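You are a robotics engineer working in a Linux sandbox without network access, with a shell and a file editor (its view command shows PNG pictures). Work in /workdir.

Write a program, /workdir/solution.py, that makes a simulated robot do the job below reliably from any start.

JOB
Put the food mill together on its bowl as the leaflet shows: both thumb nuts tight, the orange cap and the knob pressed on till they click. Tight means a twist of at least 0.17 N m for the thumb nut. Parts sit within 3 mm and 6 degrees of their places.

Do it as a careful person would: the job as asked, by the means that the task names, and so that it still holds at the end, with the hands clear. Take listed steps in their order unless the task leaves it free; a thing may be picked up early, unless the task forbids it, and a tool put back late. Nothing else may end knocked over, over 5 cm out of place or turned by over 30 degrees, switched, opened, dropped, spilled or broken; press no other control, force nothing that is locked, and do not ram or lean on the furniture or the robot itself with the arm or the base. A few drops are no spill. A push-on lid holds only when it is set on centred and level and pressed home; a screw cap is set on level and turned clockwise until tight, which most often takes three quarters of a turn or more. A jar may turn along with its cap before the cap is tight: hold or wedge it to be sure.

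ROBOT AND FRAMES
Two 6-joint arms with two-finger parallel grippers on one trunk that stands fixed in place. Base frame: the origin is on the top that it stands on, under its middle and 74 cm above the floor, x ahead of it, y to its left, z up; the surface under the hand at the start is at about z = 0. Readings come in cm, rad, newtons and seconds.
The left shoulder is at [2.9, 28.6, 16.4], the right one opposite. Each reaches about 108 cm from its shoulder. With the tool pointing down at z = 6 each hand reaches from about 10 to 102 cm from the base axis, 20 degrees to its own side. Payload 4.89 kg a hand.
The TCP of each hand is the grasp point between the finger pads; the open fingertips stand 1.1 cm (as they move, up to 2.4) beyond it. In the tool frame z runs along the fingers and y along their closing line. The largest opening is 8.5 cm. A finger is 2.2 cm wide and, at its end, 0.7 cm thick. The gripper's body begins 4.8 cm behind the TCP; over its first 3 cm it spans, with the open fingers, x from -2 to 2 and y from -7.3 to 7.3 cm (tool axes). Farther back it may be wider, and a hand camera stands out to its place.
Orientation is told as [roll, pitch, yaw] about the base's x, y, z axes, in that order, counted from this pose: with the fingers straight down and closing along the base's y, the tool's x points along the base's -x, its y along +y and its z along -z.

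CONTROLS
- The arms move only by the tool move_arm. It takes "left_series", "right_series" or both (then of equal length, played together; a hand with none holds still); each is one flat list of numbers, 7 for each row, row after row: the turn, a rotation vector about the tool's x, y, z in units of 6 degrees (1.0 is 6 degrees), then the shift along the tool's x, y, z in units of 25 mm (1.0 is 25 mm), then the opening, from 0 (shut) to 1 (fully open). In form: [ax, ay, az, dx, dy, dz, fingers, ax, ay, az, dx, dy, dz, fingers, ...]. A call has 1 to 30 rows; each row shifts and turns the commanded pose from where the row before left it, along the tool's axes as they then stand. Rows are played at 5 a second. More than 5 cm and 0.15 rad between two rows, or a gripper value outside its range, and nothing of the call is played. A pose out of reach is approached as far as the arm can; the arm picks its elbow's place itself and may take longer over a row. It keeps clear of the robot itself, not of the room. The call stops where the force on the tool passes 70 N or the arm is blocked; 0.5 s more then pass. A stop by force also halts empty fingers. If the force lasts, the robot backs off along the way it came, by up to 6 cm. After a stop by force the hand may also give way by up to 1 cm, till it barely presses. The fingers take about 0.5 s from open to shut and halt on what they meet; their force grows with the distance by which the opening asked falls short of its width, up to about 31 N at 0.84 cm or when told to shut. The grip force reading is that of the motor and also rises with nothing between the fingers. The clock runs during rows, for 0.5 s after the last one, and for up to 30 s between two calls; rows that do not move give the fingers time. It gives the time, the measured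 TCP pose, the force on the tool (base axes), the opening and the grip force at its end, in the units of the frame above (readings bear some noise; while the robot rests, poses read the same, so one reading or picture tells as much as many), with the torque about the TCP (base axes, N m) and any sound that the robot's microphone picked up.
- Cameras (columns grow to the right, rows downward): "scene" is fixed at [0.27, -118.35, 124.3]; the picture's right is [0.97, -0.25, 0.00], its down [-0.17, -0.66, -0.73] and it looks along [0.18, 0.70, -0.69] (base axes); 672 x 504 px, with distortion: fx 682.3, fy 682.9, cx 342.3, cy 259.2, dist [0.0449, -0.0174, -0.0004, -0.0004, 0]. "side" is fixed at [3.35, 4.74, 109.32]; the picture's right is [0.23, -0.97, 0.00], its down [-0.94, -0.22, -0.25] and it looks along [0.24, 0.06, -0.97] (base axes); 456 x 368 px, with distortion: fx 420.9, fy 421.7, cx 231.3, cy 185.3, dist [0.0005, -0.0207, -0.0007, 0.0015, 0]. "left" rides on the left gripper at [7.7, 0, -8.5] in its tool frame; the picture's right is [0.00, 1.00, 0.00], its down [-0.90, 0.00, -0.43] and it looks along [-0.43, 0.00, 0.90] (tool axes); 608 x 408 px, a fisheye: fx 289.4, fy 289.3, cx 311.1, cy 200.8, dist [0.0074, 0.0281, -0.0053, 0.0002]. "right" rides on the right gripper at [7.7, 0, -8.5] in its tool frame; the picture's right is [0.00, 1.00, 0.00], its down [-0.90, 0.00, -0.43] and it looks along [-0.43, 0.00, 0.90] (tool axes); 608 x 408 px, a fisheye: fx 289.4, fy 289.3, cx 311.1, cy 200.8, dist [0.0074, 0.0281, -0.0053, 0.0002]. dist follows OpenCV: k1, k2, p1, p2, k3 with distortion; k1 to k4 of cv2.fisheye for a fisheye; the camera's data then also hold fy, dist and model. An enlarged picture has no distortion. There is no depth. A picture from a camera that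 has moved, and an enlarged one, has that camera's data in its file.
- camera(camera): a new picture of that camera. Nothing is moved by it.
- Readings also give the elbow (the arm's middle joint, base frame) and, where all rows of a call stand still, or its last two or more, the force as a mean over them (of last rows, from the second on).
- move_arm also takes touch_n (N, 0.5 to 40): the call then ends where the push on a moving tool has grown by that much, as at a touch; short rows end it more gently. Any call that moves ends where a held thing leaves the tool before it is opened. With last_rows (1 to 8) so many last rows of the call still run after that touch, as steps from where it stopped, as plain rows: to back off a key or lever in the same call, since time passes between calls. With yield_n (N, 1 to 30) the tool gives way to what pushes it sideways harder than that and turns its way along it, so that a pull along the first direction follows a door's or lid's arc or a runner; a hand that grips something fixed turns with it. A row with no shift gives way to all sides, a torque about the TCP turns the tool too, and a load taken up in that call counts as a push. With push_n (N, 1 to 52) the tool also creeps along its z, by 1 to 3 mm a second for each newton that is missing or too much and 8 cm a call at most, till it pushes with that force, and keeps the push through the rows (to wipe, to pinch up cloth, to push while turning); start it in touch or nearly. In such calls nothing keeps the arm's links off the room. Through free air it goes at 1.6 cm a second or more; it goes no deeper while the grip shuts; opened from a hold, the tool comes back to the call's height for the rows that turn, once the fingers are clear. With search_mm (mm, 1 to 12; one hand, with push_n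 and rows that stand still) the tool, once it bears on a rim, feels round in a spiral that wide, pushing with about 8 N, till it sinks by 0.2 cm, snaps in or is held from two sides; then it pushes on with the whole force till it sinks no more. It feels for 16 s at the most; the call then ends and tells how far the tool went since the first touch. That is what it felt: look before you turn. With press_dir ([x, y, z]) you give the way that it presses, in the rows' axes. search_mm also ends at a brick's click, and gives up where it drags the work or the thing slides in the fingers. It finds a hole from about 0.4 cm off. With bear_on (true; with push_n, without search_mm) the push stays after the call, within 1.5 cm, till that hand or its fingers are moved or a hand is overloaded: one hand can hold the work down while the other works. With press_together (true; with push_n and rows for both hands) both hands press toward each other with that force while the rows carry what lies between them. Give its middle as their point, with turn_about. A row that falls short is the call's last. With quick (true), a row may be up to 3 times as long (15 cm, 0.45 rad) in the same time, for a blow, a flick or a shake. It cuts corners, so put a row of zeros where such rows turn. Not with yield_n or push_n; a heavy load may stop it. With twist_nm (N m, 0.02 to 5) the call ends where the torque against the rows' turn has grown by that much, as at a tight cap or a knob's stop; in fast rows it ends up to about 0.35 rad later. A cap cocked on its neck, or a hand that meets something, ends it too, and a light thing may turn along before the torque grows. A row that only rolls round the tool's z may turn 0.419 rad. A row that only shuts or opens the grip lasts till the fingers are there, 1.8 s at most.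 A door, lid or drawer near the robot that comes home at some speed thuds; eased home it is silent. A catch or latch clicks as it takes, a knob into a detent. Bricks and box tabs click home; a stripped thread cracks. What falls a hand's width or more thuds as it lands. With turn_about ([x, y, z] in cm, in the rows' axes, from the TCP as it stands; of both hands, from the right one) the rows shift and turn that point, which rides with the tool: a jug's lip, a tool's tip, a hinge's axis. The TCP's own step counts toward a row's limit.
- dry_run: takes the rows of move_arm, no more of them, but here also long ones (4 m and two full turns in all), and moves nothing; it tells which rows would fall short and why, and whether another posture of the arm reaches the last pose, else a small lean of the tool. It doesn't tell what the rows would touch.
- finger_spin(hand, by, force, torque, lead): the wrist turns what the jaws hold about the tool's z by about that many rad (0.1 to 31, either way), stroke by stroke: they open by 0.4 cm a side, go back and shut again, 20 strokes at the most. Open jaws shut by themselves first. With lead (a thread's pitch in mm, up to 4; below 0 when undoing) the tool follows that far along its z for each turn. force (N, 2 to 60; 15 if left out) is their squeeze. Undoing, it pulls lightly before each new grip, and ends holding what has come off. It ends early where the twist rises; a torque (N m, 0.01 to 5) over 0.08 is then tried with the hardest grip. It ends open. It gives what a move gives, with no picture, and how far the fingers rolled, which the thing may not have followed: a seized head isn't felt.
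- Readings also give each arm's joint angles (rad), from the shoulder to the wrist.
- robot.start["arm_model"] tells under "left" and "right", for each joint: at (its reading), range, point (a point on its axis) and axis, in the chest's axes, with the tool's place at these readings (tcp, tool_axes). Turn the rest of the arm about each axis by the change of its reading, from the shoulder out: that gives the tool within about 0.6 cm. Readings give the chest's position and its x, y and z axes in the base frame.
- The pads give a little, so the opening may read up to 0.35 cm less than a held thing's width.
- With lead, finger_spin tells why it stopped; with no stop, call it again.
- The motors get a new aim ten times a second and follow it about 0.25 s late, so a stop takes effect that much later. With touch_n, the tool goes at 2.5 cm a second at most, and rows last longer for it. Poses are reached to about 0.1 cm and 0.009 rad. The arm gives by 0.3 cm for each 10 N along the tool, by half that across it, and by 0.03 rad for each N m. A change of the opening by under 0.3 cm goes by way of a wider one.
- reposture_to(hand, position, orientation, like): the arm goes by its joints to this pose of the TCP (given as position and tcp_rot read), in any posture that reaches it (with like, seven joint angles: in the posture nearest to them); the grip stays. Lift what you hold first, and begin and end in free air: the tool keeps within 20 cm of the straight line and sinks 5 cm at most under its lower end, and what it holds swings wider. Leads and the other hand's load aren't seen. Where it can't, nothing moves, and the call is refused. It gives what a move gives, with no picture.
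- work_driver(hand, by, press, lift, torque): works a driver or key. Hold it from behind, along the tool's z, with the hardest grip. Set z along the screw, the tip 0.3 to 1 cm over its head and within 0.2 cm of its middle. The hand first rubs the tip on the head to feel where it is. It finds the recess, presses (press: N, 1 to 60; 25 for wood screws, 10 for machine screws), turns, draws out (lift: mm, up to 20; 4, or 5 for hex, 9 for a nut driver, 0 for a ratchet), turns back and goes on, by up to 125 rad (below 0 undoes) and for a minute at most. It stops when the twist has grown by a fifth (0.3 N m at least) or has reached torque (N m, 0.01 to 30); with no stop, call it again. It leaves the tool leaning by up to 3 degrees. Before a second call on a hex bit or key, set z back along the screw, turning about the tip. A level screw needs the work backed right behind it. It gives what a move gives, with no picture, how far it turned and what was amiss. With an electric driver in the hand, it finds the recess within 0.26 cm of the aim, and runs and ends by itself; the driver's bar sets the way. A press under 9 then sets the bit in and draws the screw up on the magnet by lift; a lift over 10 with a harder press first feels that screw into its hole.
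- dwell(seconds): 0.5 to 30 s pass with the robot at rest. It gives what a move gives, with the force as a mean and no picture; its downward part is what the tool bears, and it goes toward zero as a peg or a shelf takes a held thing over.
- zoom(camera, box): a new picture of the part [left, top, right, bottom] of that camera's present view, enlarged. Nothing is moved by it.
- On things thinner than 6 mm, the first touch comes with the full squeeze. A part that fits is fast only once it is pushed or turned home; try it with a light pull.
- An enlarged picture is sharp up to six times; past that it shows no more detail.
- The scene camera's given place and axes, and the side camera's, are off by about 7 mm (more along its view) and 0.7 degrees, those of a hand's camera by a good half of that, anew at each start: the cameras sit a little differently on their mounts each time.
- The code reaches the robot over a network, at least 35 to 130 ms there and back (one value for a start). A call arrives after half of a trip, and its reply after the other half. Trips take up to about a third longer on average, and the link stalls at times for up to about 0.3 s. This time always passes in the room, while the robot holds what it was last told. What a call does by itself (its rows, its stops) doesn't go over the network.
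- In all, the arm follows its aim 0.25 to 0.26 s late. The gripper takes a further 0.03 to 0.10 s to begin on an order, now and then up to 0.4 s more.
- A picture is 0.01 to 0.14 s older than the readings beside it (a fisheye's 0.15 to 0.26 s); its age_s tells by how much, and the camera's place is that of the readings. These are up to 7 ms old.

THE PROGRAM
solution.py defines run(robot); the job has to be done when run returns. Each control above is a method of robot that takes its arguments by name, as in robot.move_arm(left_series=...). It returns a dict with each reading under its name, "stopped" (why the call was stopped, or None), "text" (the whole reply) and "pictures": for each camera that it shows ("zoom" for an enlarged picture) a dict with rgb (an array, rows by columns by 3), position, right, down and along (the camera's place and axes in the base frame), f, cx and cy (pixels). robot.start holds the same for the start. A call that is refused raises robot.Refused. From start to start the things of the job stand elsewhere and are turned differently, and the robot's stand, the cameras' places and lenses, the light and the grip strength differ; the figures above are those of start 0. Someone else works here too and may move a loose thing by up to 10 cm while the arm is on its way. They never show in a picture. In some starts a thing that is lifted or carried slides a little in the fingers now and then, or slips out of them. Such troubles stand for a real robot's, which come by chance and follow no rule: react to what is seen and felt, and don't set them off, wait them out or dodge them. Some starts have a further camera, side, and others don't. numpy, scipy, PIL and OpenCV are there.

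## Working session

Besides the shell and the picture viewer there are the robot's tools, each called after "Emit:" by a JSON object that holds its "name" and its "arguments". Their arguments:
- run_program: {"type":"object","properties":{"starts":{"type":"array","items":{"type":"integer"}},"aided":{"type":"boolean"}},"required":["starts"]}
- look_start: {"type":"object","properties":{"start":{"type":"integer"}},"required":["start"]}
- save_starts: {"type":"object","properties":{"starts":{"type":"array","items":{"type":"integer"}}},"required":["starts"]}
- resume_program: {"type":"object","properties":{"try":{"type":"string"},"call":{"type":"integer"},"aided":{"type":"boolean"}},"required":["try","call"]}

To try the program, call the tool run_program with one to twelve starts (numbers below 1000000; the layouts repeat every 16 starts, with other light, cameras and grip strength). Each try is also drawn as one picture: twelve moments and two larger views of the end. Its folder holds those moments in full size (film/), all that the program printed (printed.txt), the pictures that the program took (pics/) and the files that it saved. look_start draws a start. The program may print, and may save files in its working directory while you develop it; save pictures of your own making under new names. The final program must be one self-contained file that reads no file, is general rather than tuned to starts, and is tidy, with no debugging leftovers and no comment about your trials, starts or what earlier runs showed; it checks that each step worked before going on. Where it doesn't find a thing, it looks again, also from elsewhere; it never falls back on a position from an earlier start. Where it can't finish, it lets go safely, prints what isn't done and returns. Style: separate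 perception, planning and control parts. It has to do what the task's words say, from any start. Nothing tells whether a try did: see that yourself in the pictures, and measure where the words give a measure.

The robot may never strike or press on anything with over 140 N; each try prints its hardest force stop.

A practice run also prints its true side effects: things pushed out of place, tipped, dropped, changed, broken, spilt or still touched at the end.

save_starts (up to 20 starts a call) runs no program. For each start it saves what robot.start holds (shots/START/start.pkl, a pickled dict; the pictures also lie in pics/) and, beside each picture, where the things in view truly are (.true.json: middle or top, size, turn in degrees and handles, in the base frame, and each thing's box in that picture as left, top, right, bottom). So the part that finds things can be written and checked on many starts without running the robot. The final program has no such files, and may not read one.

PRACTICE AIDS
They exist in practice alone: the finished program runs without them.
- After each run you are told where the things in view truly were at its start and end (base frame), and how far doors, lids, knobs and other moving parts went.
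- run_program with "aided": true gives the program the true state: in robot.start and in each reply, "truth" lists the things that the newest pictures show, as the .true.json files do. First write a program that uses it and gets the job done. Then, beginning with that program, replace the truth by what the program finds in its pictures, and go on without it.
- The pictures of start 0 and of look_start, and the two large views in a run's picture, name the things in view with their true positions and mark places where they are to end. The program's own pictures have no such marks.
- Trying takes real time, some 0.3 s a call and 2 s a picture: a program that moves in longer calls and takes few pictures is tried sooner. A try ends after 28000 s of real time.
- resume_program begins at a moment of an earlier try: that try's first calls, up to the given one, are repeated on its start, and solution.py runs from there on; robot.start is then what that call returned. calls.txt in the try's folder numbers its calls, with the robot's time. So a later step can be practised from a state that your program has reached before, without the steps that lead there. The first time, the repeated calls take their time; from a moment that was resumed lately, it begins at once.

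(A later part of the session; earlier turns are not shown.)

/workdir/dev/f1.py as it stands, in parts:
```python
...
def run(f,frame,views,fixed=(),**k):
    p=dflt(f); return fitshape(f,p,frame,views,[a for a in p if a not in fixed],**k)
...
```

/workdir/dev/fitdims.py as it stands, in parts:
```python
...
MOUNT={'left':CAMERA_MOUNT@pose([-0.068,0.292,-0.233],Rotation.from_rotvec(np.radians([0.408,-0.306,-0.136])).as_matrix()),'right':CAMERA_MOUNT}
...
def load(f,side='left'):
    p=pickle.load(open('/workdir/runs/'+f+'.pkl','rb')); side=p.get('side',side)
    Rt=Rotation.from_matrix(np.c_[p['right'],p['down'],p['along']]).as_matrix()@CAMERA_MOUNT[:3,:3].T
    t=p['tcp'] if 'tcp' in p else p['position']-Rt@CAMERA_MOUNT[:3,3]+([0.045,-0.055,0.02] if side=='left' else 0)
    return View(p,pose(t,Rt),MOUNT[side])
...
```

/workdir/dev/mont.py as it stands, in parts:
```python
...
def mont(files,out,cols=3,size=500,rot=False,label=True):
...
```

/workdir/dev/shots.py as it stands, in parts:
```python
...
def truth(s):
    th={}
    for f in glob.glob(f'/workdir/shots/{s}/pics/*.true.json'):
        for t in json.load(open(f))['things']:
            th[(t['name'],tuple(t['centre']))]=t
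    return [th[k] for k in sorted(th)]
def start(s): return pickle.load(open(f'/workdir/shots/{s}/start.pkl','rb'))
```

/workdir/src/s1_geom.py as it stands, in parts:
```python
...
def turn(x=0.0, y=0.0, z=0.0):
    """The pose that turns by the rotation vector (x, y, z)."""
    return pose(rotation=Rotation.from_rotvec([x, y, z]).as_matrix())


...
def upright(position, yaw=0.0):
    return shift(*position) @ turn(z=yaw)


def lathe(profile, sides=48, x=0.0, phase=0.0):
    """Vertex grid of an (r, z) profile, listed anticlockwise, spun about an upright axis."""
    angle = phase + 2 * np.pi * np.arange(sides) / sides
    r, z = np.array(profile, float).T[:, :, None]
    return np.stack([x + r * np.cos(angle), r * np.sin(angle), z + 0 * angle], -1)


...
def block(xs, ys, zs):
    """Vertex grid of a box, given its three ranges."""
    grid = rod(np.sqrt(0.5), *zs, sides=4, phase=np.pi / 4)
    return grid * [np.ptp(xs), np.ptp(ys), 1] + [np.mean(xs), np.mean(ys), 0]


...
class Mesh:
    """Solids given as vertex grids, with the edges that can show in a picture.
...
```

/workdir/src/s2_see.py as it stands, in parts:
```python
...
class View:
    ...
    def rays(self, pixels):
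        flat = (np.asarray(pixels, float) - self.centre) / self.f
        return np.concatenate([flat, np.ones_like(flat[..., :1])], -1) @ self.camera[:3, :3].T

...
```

```bash
cd /workdir && cat dev/mont.py dev/shots.py && python3 - <<'E'
import sys; sys.path.insert(0,'dev')
from shots import *
for t in truth(0).values() if isinstance(truth(0),dict) else truth(0): print(t)
E
python3 dev/mont.py v/a.png 4 400 0 runs/004_start0/{spacer_sleeve0,spacer_sleeve1,shaft_cap0,shaft_cap1,crank_knob0,crank_knob1,bridge_bar0,bridge_bar1,bridge_bar2}.png runs/007_start0/nut{0,1}.png runs/003_start0/sieve_disc1.png
```

```text
import sys,cv2,numpy as np
def mont(files,out,cols=3,size=500,rot=False,label=True):
    ims=[]
    for f in files:
        i=cv2.imread(f) if isinstance(f,str) else f
        if rot: i=cv2.rotate(i,cv2.ROTATE_180)
        s=size/max(i.shape[:2]); i=cv2.resize(i,None,fx=s,fy=s,interpolation=cv2.INTER_AREA if s<1 else cv2.INTER_CUBIC)
        if label and isinstance(f,str): cv2.putText(i,f.split('/')[-1][:-4],(4,16),0,0.5,(0,255,255),1)
        ims.append(i)
    H=max(i.shape[0] for i in ims); W=max(i.shape[1] for i in ims)
    rows=(len(ims)+cols-1)//cols
    o=np.zeros((rows*H,cols*W,3),np.uint8)
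    for k,i in enumerate(ims): o[k//cols*H:k//cols*H+i.shape[0],k%cols*W:k%cols*W+i.shape[1]]=i
    cv2.imwrite(out,o)
if __name__=='__main__':
    mont(sys.argv[5:],sys.argv[1],int(sys.argv[2]),int(sys.argv[3]),sys.argv[4]=='1')
import pickle,json,glob
def truth(s):
    th={}
    for f in glob.glob(f'/workdir/shots/{s}/pics/*.true.json'):
        for t in json.load(open(f))['things']:
            th[(t['name'],tuple(t['centre']))]=t
    return [th[k] for k in sorted(th)]
def start(s): return pickle.load(open(f'/workdir/shots/{s}/start.pkl','rb'))
{'name': 'bridge bar', 'centre': [35.0, -18.0, 1.6], 'size': [18.2, 2.4, 0.6], 'yaw': -90.0, 'tilt': 0, 'foot_top_z': [1.3, 1.9], 'box': [40, 76, 126, 110]}
{'name': 'crank knob', 'centre': [26.9, -2.2, 1.7], 'size': [2.5, 2.5, 3.3], 'yaw': 168.0, 'tilt': 0, 'foot_top_z': [0.0, 3.3], 'box': [141, 10, 171, 36]}
{'name': 'crank tray', 'centre': [38.0, -18.0, 1.2], 'size': [25.0, 22.0, 2.4], 'yaw': -90.0, 'tilt': 0, 'foot_top_z': [0.0, 2.4], 'box': [15, 21, 172, 179]}
{'name': 'food mill leaflet', 'centre': [62.5, 7.4, 13.3], 'size': [42.0, 19.3, 26.5], 'yaw': -91.0, 'tilt': 0, 'foot_top_z': [0.0, 26.5], 'box': [61, 188, 400, 410]}
{'name': 'hopper tray', 'centre': [39.6, 33.7, 0.6], 'size': [30.0, 22.0, 1.2], 'yaw': -90.0, 'tilt': 0, 'foot_top_z': [0.0, 1.2], 'box': [306, 19, 526, 183]}
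{'name': 'mill crank', 'centre': [42.7, 1.8, 1.2], 'size': [6.7, 2.3, 2.8], 'yaw': -59.0, 'tilt': 7, 'foot_top_z': [-0.6, 3.0], 'box': [173, 111, 212, 145]}
{'name': 'mill hopper', 'centre': [42.8, 44.4, 4.6], 'size': [18.0, 20.2, 8.3], 'yaw': 131.0, 'tilt': 0, 'foot_top_z': [0.4, 8.7], 'box': [425, 61, 547, 198]}
{'name': 'mill paddle', 'centre': [12.3, -10.9, 4.7], 'size': [6.9, 9.2, 9.4], 'yaw': 161.0, 'tilt': 0, 'foot_top_z': [0.0, 9.4], 'box': [37, -113, 155, -5]}
{'name': 'puree bowl', 'centre': [27.5, 8.9, 3.5], 'size': [12.1, 12.1, 7.0], 'yaw': 100.0, 'tilt': 0, 'foot_top_z': [0.0, 7.0], 'box': [159, -47, 280, 68]}
{'name': 'shaft cap', 'centre': [30.6, -34.2, 0.8], 'size': [1.8, 1.8, 1.6], 'yaw': 89.0, 'tilt': 0, 'foot_top_z': [0.0, 1.6], 'box': [15, 77, 30, 92]}
{'name': 'sieve disc', 'centre': [35.6, 24.8, 1.7], 'size': [9.8, 9.8, 2.5], 'yaw': -90.0, 'tilt': 0, 'foot_top_z': [0.4, 2.9], 'box': [317, 36, 392, 111]}
{'name': 'spacer sleeve', 'centre': [25.8, -35.4, 1.8], 'size': [1.8, 1.7, 3.5], 'yaw': -9.0, 'tilt': 0, 'foot_top_z': [0.0, 3.5], 'box': [-2, 48, 25, 74]}
{'name': 'thumb nut', 'centre': [44.4, 12.8, 0.8], 'size': [2.4, 2.4, 1.6], 'yaw': -160.0, 'tilt': 0, 'foot_top_z': [0.0, 1.6], 'box': [256, 128, 275, 147]}
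{'name': 'thumb nut', 'centre': [50.6, -18.3, 0.8], 'size': [2.4, 2.4, 1.6], 'yaw': 64.0, 'tilt': 0, 'foot_top_z': [0.0, 1.6], 'box': [90, 174, 105, 190]}
```

View /workdir/v/a.png

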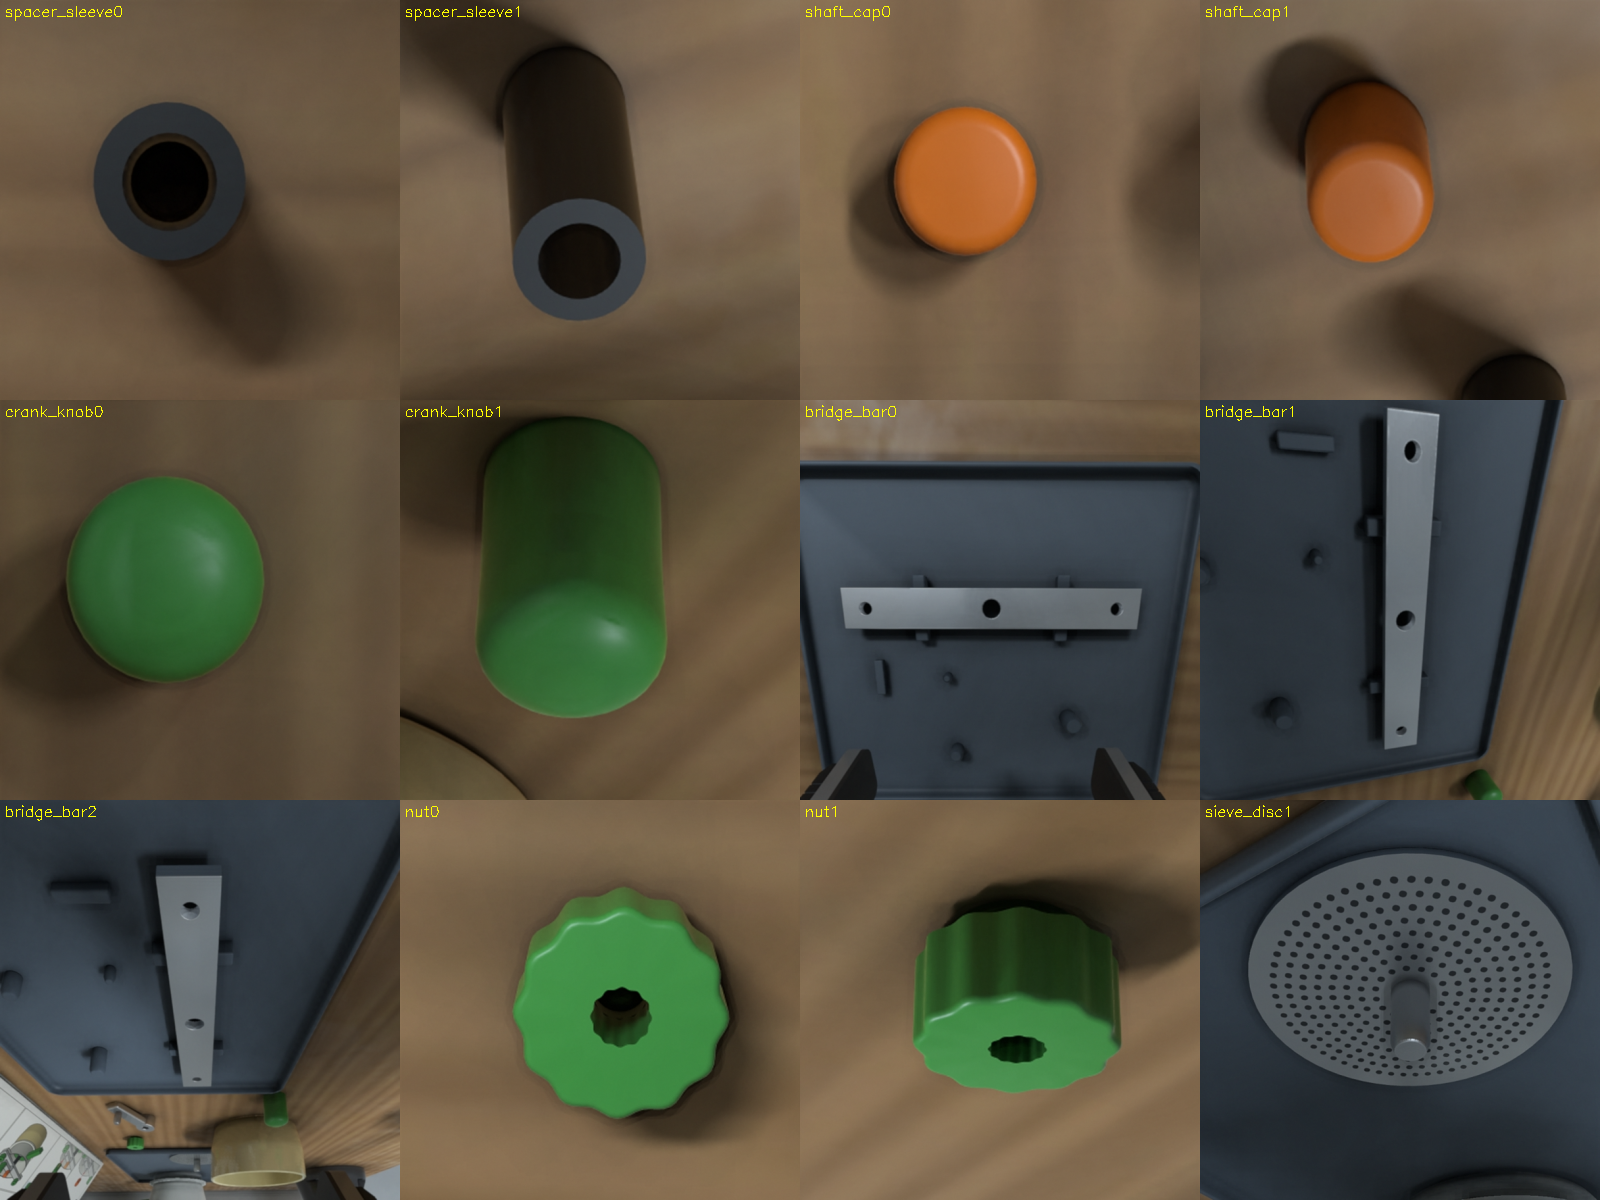

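```bash
cd /workdir/dev && cat > f3.py <<'E'
from f1 import *
ims=[]
def ring(r,z,x=0,sides=24,phase=0): return lathe([(r,z)],sides=sides,x=x,phase=phase)[0]
def sleeve(R=.88,Ri=.52,H=3.5): return Mesh(lathe([(Ri,0),(R,0),(R,H),(Ri,H),(Ri,0)],sides=32))
S=(1,1,1e-3,1e-4,1e-4,1e-3)
ims+=run(sleeve,upright([25.8,-35.4,0]),[load(f'004_start0/spacer_sleeve{k}','right') for k in range(2)],spread=S)
def cap(R=.9,H=1.6,c=.15): return Mesh(lathe([(0,0),(R,0),(R,H-c),(R-.3*c,H-.3*c),(R-c,H),(0,H)],sides=32))
ims+=run(cap,upright([30.6,-34.2,0]),[load(f'004_start0/shaft_cap{k}','right') for k in range(2)],spread=S,W=(.6,2,3))
def knob(R=1.25,Rb=1.15,zs=2.9,H=3.3,zm=3.2): return Mesh(lathe([(0,0),(Rb,0),(R,zs),(R*.6,zm),(0,H)],sides=32))
ims+=run(knob,upright([26.9,-2.2,0]),[load(f'004_start0/crank_knob{k}','right') for k in range(2)],spread=S,W=(.6,2,3),fixed=('H',))
def nut(R=1.2,Ri=.33,H=1.6,dip=.07):
    g=lathe([(Ri,0),(R,0),(R,H),(Ri,H),(Ri,0)],sides=48)
    g[...,:2]*=(1-dip*(1-np.cos(12*np.arange(48)*2*np.pi/48))/2)[None,:,None]
    return Mesh(g)
ims+=run(nut,upright([44.4,12.8,0],np.radians(-160)),[load(f'007_start0/nut{k}') for k in range(2)],spread=(1,1,1e-3,1e-4,1e-4,.1),W=(.6,2,3))
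def bridge(L=9.1,w=1.2,H=.6,r0=.53,r1=.38,sx=7.7): return Mesh(block((-L,L),(-w,w),(0,H)),marks=[ring(r0,H),ring(r1,H,sx),ring(r1,H,-sx)])
ims+=run(bridge,upright([35,-18,1.3],np.radians(-90)),[load(f'004_start0/bridge_bar{k}','right') for k in range(3)],spread=(1,1,.2,1e-4,1e-4,.1),fixed=('H',))
def sieve(R=4.9,t=.3,rp=.55,H=2.5,tip=.12): return Mesh(rod(R,0,t),rod(rp,.1,H,tip,sides=24))
ims+=run(sieve,upright([35.6,24.8,.4]),[load(f'003_start0/sieve_disc{k}') for k in range(2)]+[load(f'007_start0/sv{k:02d}') for k in range(5)],spread=S,reach=.2)[1:3]
def crank(rh=1.1,H=1.42,rx=0.5,aw=0.78,az0=0.7,az1=1.37,L=5.6,px=4.6,pr=0.39,ph=2.83):
    return Mesh(rod(rh,0,H,sides=32),block((0.7,L),(-aw,aw),(az0,az1)),rod(pr,1.2,ph,0.1,sides=16,x=px),marks=[ring(rx,H,0,6,np.pi/6)])
ims+=run(crank,upright([41.5,3.7,0.13],np.radians(-59))@turn(y=np.radians(7)),[load(f'007_start0/crank{k}') for k in range(2)]+[load(f'004_start0/mill_crank{k}','right') for k in range(2)],spread=(1,1,.02,.01,.01,.2))[:3]
mont(ims,'/workdir/v/a.png',4,450)
E
python3 f3.py
```

```text
sleeve {'R': 0.897, 'Ri': 0.549, 'H': 3.526} [ 25.853 -35.462  -0.008] [-0.008 -0.012 -0.053] q 0.6
cap {'R': 0.901, 'H': 1.838, 'c': 0.679} [ 30.647 -34.222  -0.014] [-0.018 -0.01  -0.055] q 0.68
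knob {'R': 1.215, 'Rb': 1.222, 'zs': 2.931, 'H': 3.3, 'zm': 3.2} [26.91  -2.202 -0.013] [-0.02   0.027 -0.034] q 0.67
nut {'R': 1.243, 'Ri': 0.371, 'H': 1.557, 'dip': 0.078} [44.408 12.864  0.018] [   0.009   -0.011 -151.848] q 0.55
bridge {'L': 9.134, 'w': 1.223, 'H': 0.6, 'r0': 0.527, 'r1': 0.268, 'sx': 7.614} [ 35.045 -18.013   1.292] [ -0.003  -0.002 -90.374] q 0.89
sieve {'R': 4.918, 't': 0.284, 'rp': 0.6, 'H': 3.144, 'tip': 0.596} [35.612 24.864  0.418] [-0.006  0.018 -0.032] q 0.83
crank {'rh': 1.098, 'H': 1.449, 'rx': 0.484, 'aw': 0.768, 'az0': 0.724, 'az1': 1.318, 'L': 5.704, 'px': 4.6, 'pr': 0.392, 'ph': 2.862} [41.444  3.969  0.107] [  5.645   6.078 -58.733] q 0.64
```

View /workdir/v/a.png

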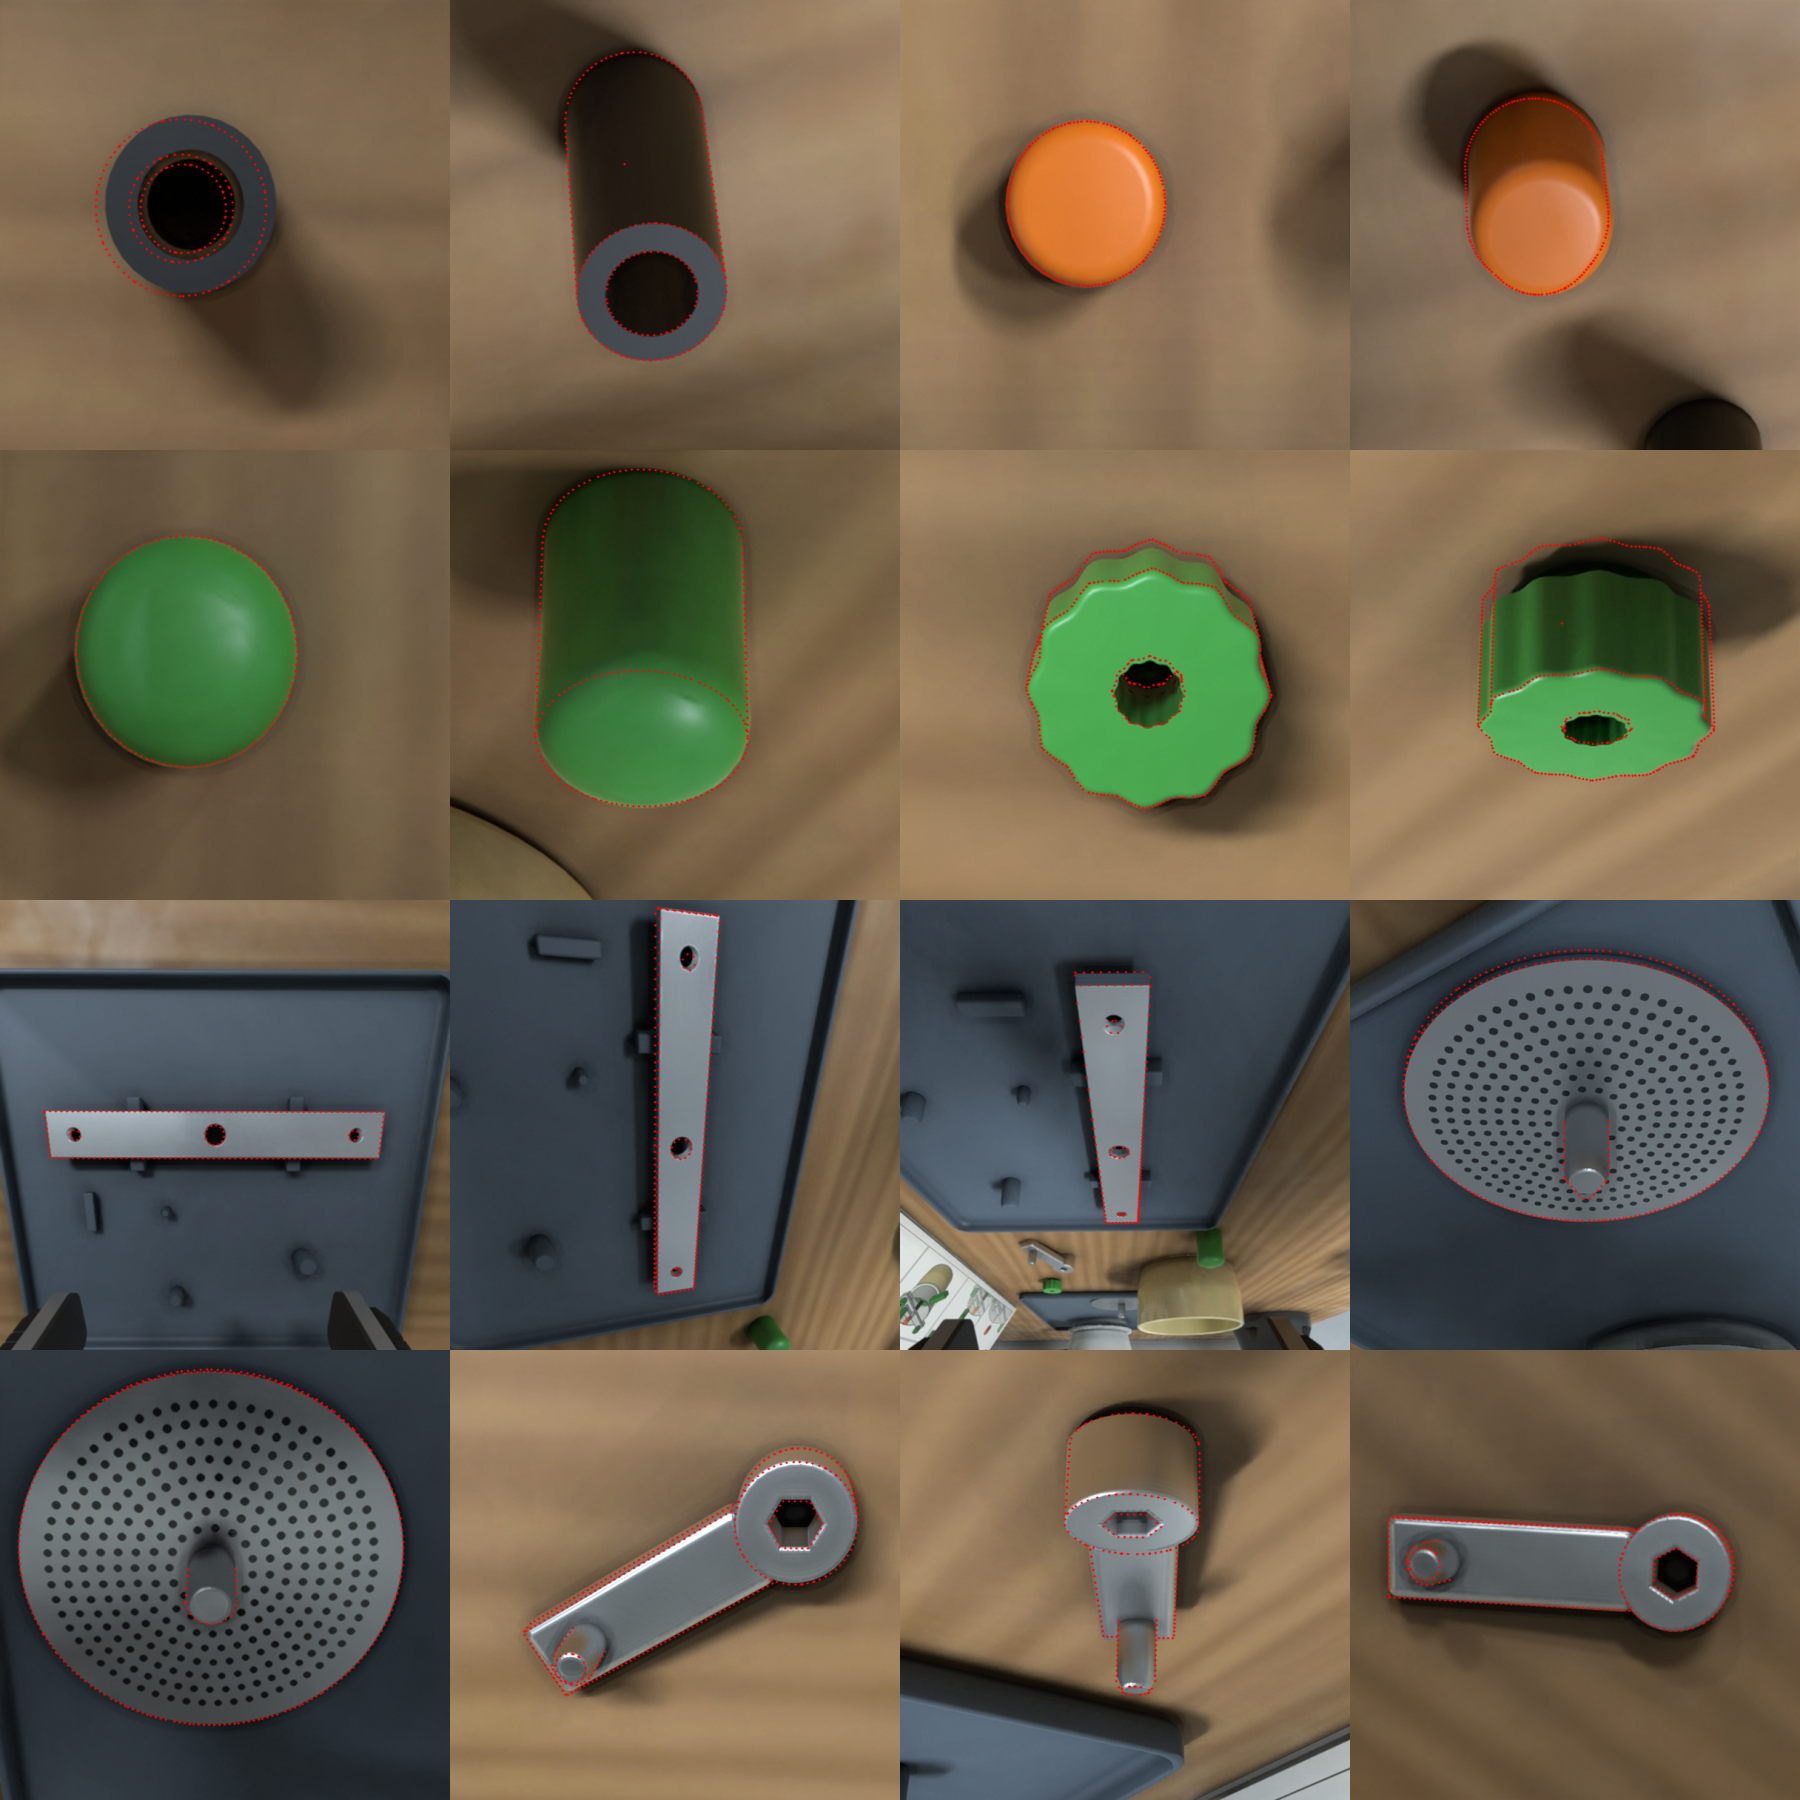

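```bash
cd /workdir && python3 - <<'E'
import sys; sys.path.insert(0,'dev')
from shots import *
s=start(0)
for h in ('left','right'):
    m=s['arm_model'][h]
    print(h, m.keys() if isinstance(m,dict) else len(m))
    for k,v in m.items():
        if isinstance(v,list) and isinstance(v[0],dict):
            for j in v: print('  ',j)
        else: print(k,v)
for i in range(16):
    s=start(i); print(i,s['left_position'],s['right_position'],s['left_tcp_rot'],list(s['pictures']))
E
cat dev/room.py; python3 dev/mont.py v/a.png 2 800 0 runs/006_start0/fing{000,025,100}.png shots/0/pics/000_scene.png 2>&1 | tail -1; ls runs/006_start0 | head -80 | tr '\n' ' '; ls shots/0/pics
```

```text
left dict_keys(['at', 'range', 'point', 'axis', 'slides', 'tcp', 'tool_axes'])
at [0.23003, -0.18204, 0.0, 1.81951, 1.63782, 1.57045, 0.23021]
range [[-2.96706, 2.96706], [-1.65806, 1.95477], [0.0, 0.0], [0.03491, 2.86234], [-1.15192, 4.76475], [-2.96706, 2.96706], [-3.05433, 3.05433]]
point [[6.0, 42.0, 0.0], [2.85, 28.56, 0.0], [2.85, 28.56, 0.0], [-1.65, 43.07, 41.8], [36.43, 34.16, 39.19], [33.54, 21.79, 39.19], [43.28, 19.51, 29.19]]
axis [[0.0, 0.0, -1.0], [0.2279, 0.9737, 0.0], [0.0, 0.0, 0.0], [0.2279, 0.9737, 0.0], [-0.2279, -0.9737, 0.0], [0.9737, -0.2279, 0.0003], [-0.0002, 0.0004, 1.0]]
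slides [False, False, False, False, False, False, False]
tcp [43.28, 19.5, 14.98]
tool_axes [[-1.0, -0.0003, -0.0002], [-0.0003, 1.0, -0.0004], [0.0002, -0.0004, -1.0]]
right dict_keys(['at', 'range', 'point', 'axis', 'slides', 'tcp', 'tool_axes'])
at [0.31346, -0.0836, 0.0, 1.79507, 1.71304, 1.5708, 0.31346]
range [[-2.96706, 2.96706], [-1.65806, 1.95477], [0.0, 0.0], [0.03491, 2.86234], [-1.15192, 4.76475], [-2.96706, 2.96706], [-3.05433, 3.05433]]
point [[6.0, -42.0, 0.0], [1.74, -28.87, 0.0], [1.74, -28.87, 0.0], [2.41, -42.43, 42.36], [39.33, -30.46, 36.86], [35.41, -18.38, 36.86], [44.94, -15.29, 26.88]]
axis [[0.0, 0.0, 1.0], [-0.3084, 0.9513, 0.0], [0.0, 0.0, 0.0], [-0.3084, 0.9513, 0.0], [0.3084, -0.9513, 0.0], [-0.9513, -0.3084, -0.0016], [0.0016, 0.0005, -1.0]]
slides [False, False, False, False, False, False, False]
tcp [44.96, -15.28, 12.68]
tool_axes [[-1.0, -0.0001, -0.0016], [-0.0001, 1.0, 0.0005], [0.0016, 0.0005, -1.0]]
0 [43.3, 19.5, 31.38] [44.96, -15.28, 29.08] [0.0, 0.0, 0.0] ['scene', 'right', 'left', 'side']
1 [46.07, 11.45, 34.75] [49.37, -26.64, 36.65] [0.0, 0.0, 0.0] ['scene', 'right', 'left', 'side']
2 [45.74, 32.5, 35.91] [46.26, -10.7, 32.04] [0.0, 0.0, 0.0] ['scene', 'right', 'left', 'side']
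3 [45.32, 14.2, 26.87] [49.61, -26.22, 34.88] [0.0, 0.0, 0.0] ['scene', 'right', 'left', 'side']
4 [40.74, 24.39, 30.75] [45.9, -12.15, 32.45] [0.0, 0.0, 0.0] ['scene', 'right', 'left', 'side']
5 [45.39, 13.9, 34.31] [43.1, -19.88, 26.13] [0.0, 0.0, 0.0] ['scene', 'right', 'left', 'side']
6 [46.89, 7.49, 33.06] [46.75, -30.98, 33.96] [0.0, 0.0, 0.002] ['scene', 'right', 'left', 'side']
7 [47.05, 6.46, 26.62] [45.72, -32.53, 35.01] [0.0, 0.0, 0.0] ['scene', 'right', 'left', 'side']
8 [36.85, 29.94, 26.93] [38.09, -7.63, 33.49] [0.0, 0.0, 0.0] ['scene', 'right', 'left', 'side']
9 [38.12, 7.47, 36.77] [35.07, -16.69, 27.81] [0.0, 0.0, 0.0] ['scene', 'right', 'left', 'side']
10 [43.46, 19.09, 26.66] [44.87, -15.54, 35.09] [0.0, 0.0, 0.0] ['scene', 'right', 'left', 'side']
11 [38.83, 0.36, 32.22] [42.45, -36.68, 30.78] [0.0, 0.0, 0.0] ['scene', 'right', 'left', 'side']
12 [41.54, 22.99, 26.43] [46.37, -10.2, 29.66] [0.0, 0.0, 0.0] ['scene', 'right', 'left', 'side']
13 [34.83, 17.18, 26.11] [37.93, -8.4, 32.79] [0.0, 0.0, 0.0] ['scene', 'right', 'left', 'side']
14 [47.07, 6.43, 26.33] [47.28, -30.16, 33.42] [0.0, 0.0, 0.002] ['scene', 'right', 'left', 'side']
15 [45.04, 15.02, 33.11] [42.08, -22.0, 28.39] [0.0, 0.0, 0.0] ['scene', 'right', 'left', 'side']
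import sys; sys.path.insert(0,'/workdir/dev')
from shots import *; from base import *; from mont import mont
def line(im,c,a,b,col):
    P=np.linspace(a,b,200); d=(P-c['position'])@c['along']; P=P[d>5]
    if len(P)==0: return
    a_=np.abs((P-c['position'])@c['right'])/((P-c['position'])@c['along'])<1.2
    for u in proj(c,P[a_])*2+0.5: cv2.circle(im,(int(u[0]),int(u[1])),1,col,-1)
ims=[]
X=float(sys.argv[1]); Z0=float(sys.argv[2]); Z1=float(sys.argv[3]); XW=float(sys.argv[4]); YW=float(sys.argv[5])
for s,cam,dx,dy in [(14,'side',0,-10),(30,'scene',0,-10),(0,'scene',0,0),(16,'side',0,0),(9,'scene',-10,0),(19,'scene',0,0)]:
    c=start(s)['pictures'][cam]; im=cv2.resize(c['rgb'][:,:,::-1],None,fx=2,fy=2)
    line(im,c,[X+dx,-80,Z0],[X+dx,80,Z0],(0,0,255)); line(im,c,[X+dx,-80,Z1],[X+dx,80,Z1],(255,0,0))
    line(im,c,[XW+dx,-80,0],[XW+dx,80,0],(0,255,0)); line(im,c,[-10,YW+dy,0],[80,YW+dy,0],(0,255,255))
    ims.append(im)
mont(ims,'/workdir/v/a.png',2,900)
calls.txt film film.png fing000.pkl fing000.png fing025.pkl fing025.png fing050.pkl fing050.png fing100.pkl fing100.png fish00.pkl fish00.png fish01.pkl fish01.png fish02.pkl fish02.png fish03.pkl fish03.png fish04.pkl fish04.png fish05.pkl fish05.png fish06.pkl fish06.png fish07.pkl fish07.png fish08.pkl fish08.png fish09.pkl fish09.png fish10.pkl fish10.png fish11.pkl fish11.png fish12.pkl fish12.png fish13.pkl fish13.png pics printed.txt solution.py sv00.pkl sv00.png sv01.pkl sv01.png sv02.pkl sv02.png sv03.pkl sv03.png sv04.pkl sv04.png sv05.pkl sv05.png sv06.pkl sv06.png sv07.pkl sv07.png sv08.pkl sv08.png sv09.pkl sv09.png sv10.pkl sv10.png sv11.pkl sv11.png sv12.pkl sv12.png sv13.pkl sv13.png 000_left.json
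000_left.png
000_left.true.json
000_right.json
000_right.png
000_right.true.json
000_scene.json
000_scene.png
000_scene.true.json
000_side.json
000_side.png
000_side.true.json
```

View /workdir/v/a.png

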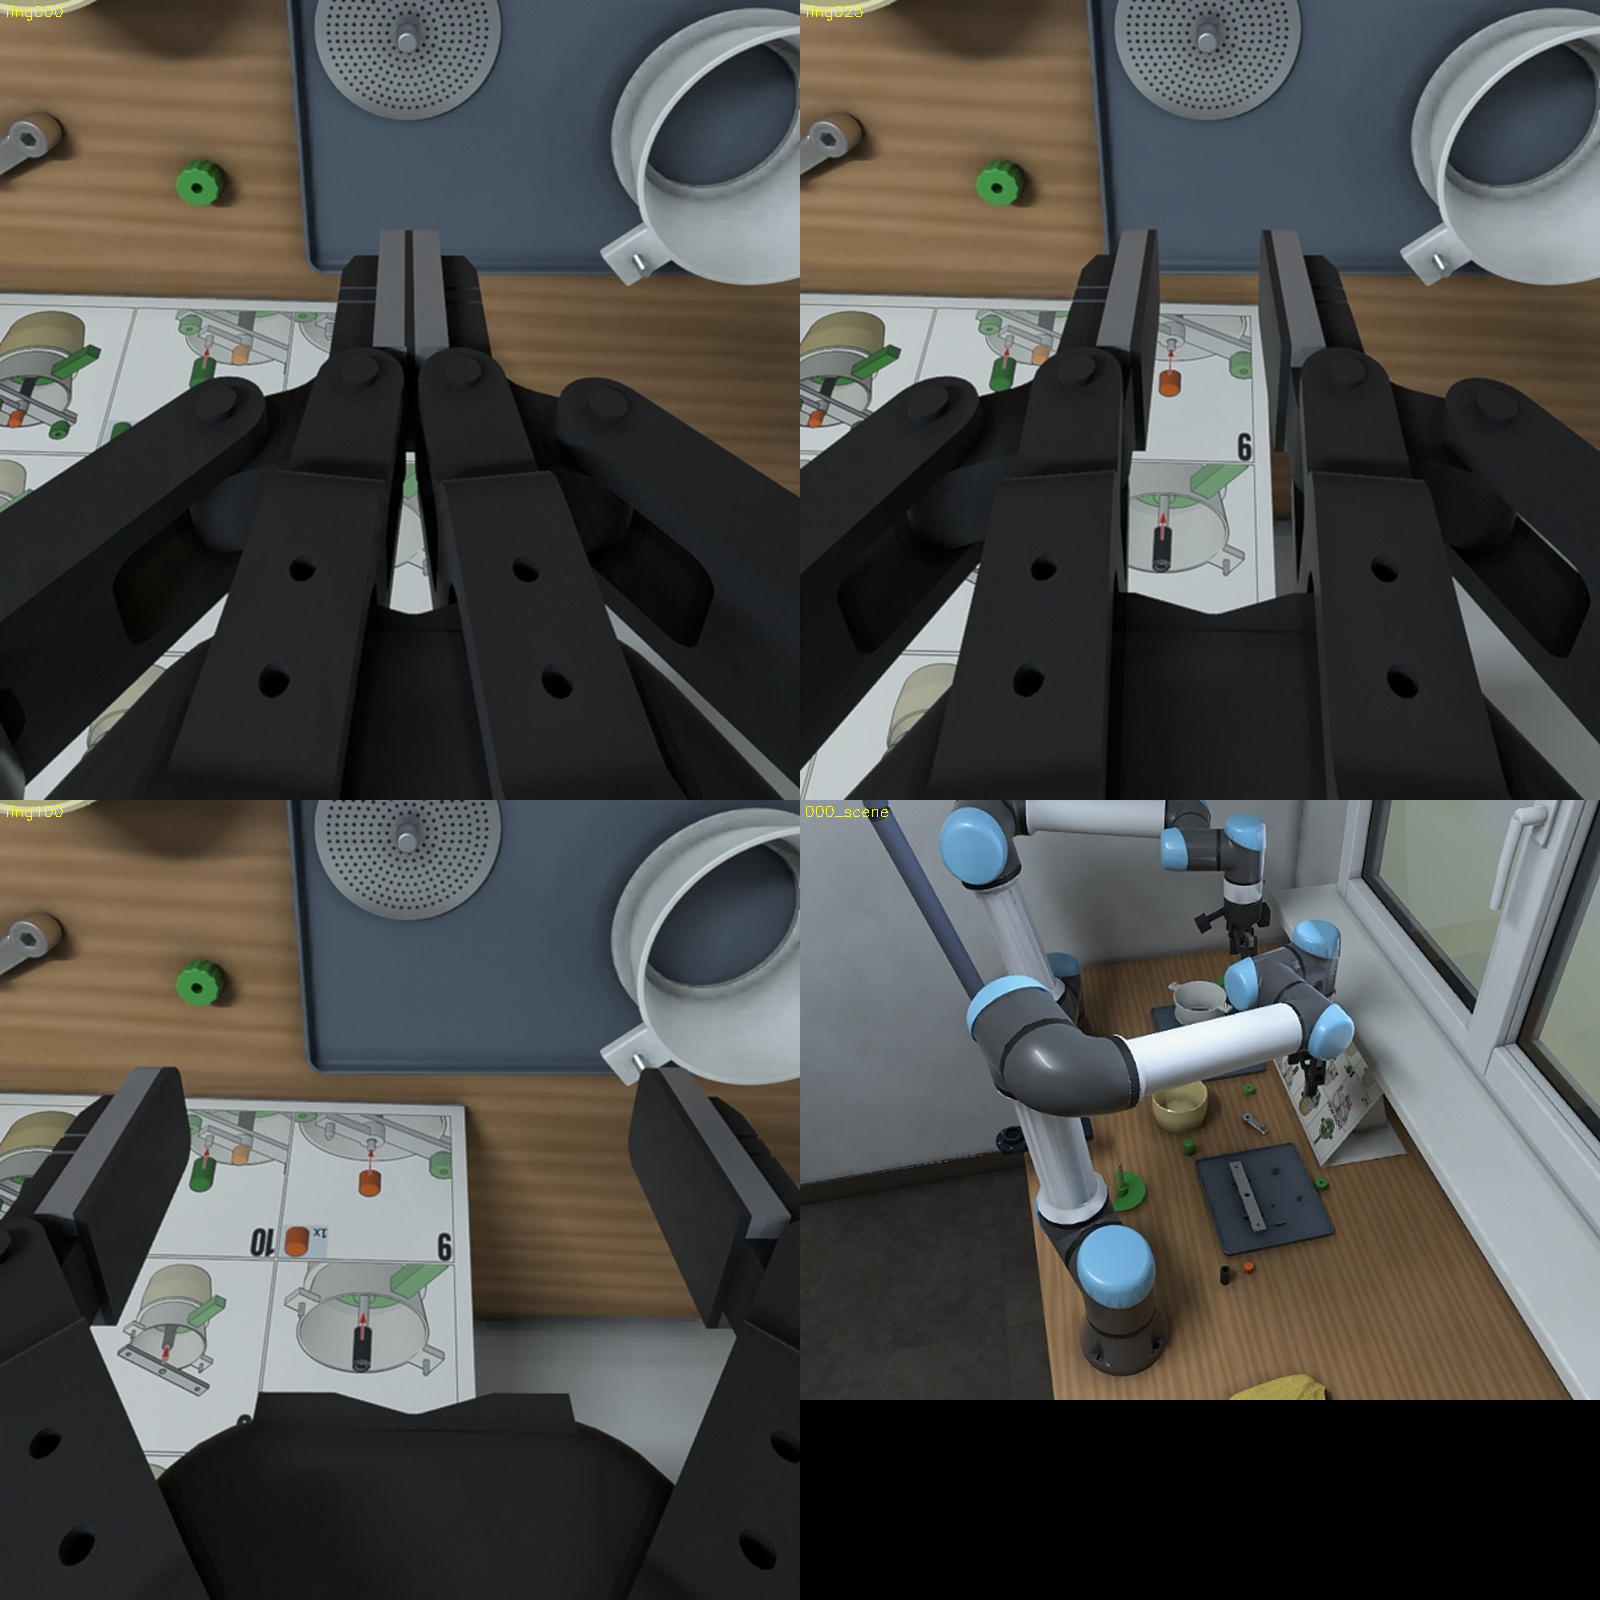

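```bash
cd /workdir/dev && cat > f4.py <<'E'
from fitdims import *
def P(f,pts,x):
    v=load('006_start0/'+f); v.camera=MOUNT['left']
    for n,u in pts.items():
        r=v.rays((np.array(u)+.5)*608/800-.5); e=v.eye; print(f,n,(e+r*(x-e[0])/r[0]).round(2))
P('fing000',{'tipL':(381,231),'tipR':(439,231),'baseL':(374,347),'baseR':(449,347)},1.1)
P('fing000',{'back tip':(352,256),'back tip R':(466,256),'back':(332,345),'backR':(492,345)},0.75)
P('fing000',{'link end':(262,400),'link':(225,378),'far':(0,528),'Rfar':(800,520),'Rlink':(590,379)},1.35)
P('fing000',{'inner':(362,348),'innerR':(460,348),'k':(272,475),'kR':(555,475)},1.9)
P('fing025',{'tipL':(318,231),'tipLi':(357,231),'tipR':(500,231),'tipRi':(460,231)},1.1)
P('fing100',{'tipL':(135,267),'tipLi':(178,267),'tipR':(678,267),'tipRi':(640,267),'base':(35,420)},1.1)
P('fing100',{'palm':(260,593),'palmR':(570,593)},0)
E
python3 f4.py; cd ..; python3 - <<'E'
import cv2,sys
sys.path.insert(0,'dev')
from mont import mont
ims=[]
for s in (2,7,13,19,21,27):
    ims.append(cv2.imread(f'shots/{s}/pics/000_scene.png'))
mont(ims,'v/a.png',3,672)
E
```

```text
fing000 tipL [ 1.1  -0.54  2.02]
fing000 tipR [1.1  0.6  2.03]
fing000 baseL [ 1.1  -0.53 -1.33]
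fing000 baseR [ 1.1   0.59 -1.32]
fing000 back tip [ 0.75 -1.09  1.67]
fing000 back tip R [0.75 1.11 1.68]
fing000 back [ 0.75 -1.21 -0.88]
fing000 backR [ 0.75  1.3  -0.87]
fing000 link end [ 1.35 -1.9  -2.63]
fing000 link [ 1.35 -2.48 -2.24]
fing000 far [ 1.35 -4.26 -4.41]
fing000 Rfar [ 1.35  4.08 -4.27]
fing000 Rlink [ 1.35  2.41 -2.23]
fing000 inner [ 1.9  -0.62 -2.28]
fing000 innerR [ 1.9   0.65 -2.27]
fing000 k [ 1.9  -1.43 -4.2 ]
fing000 kR [ 1.9   1.48 -4.18]
fing025 tipL [ 1.1  -1.78  2.01]
fing025 tipLi [ 1.1  -1.01  2.02]
fing025 tipR [1.1  1.79 2.03]
fing025 tipRi [1.1  1.01 2.03]
fing100 tipL [ 1.1  -4.89  0.75]
fing100 tipLi [ 1.1  -4.12  0.75]
fing100 tipR [1.1 4.8 0.8]
fing100 tipRi [1.1  4.12 0.8 ]
fing100 base [ 1.1  -4.83 -2.74]
fing100 palm [ 0.   -1.73 -4.23]
fing100 palmR [ 0.    1.84 -4.21]
```

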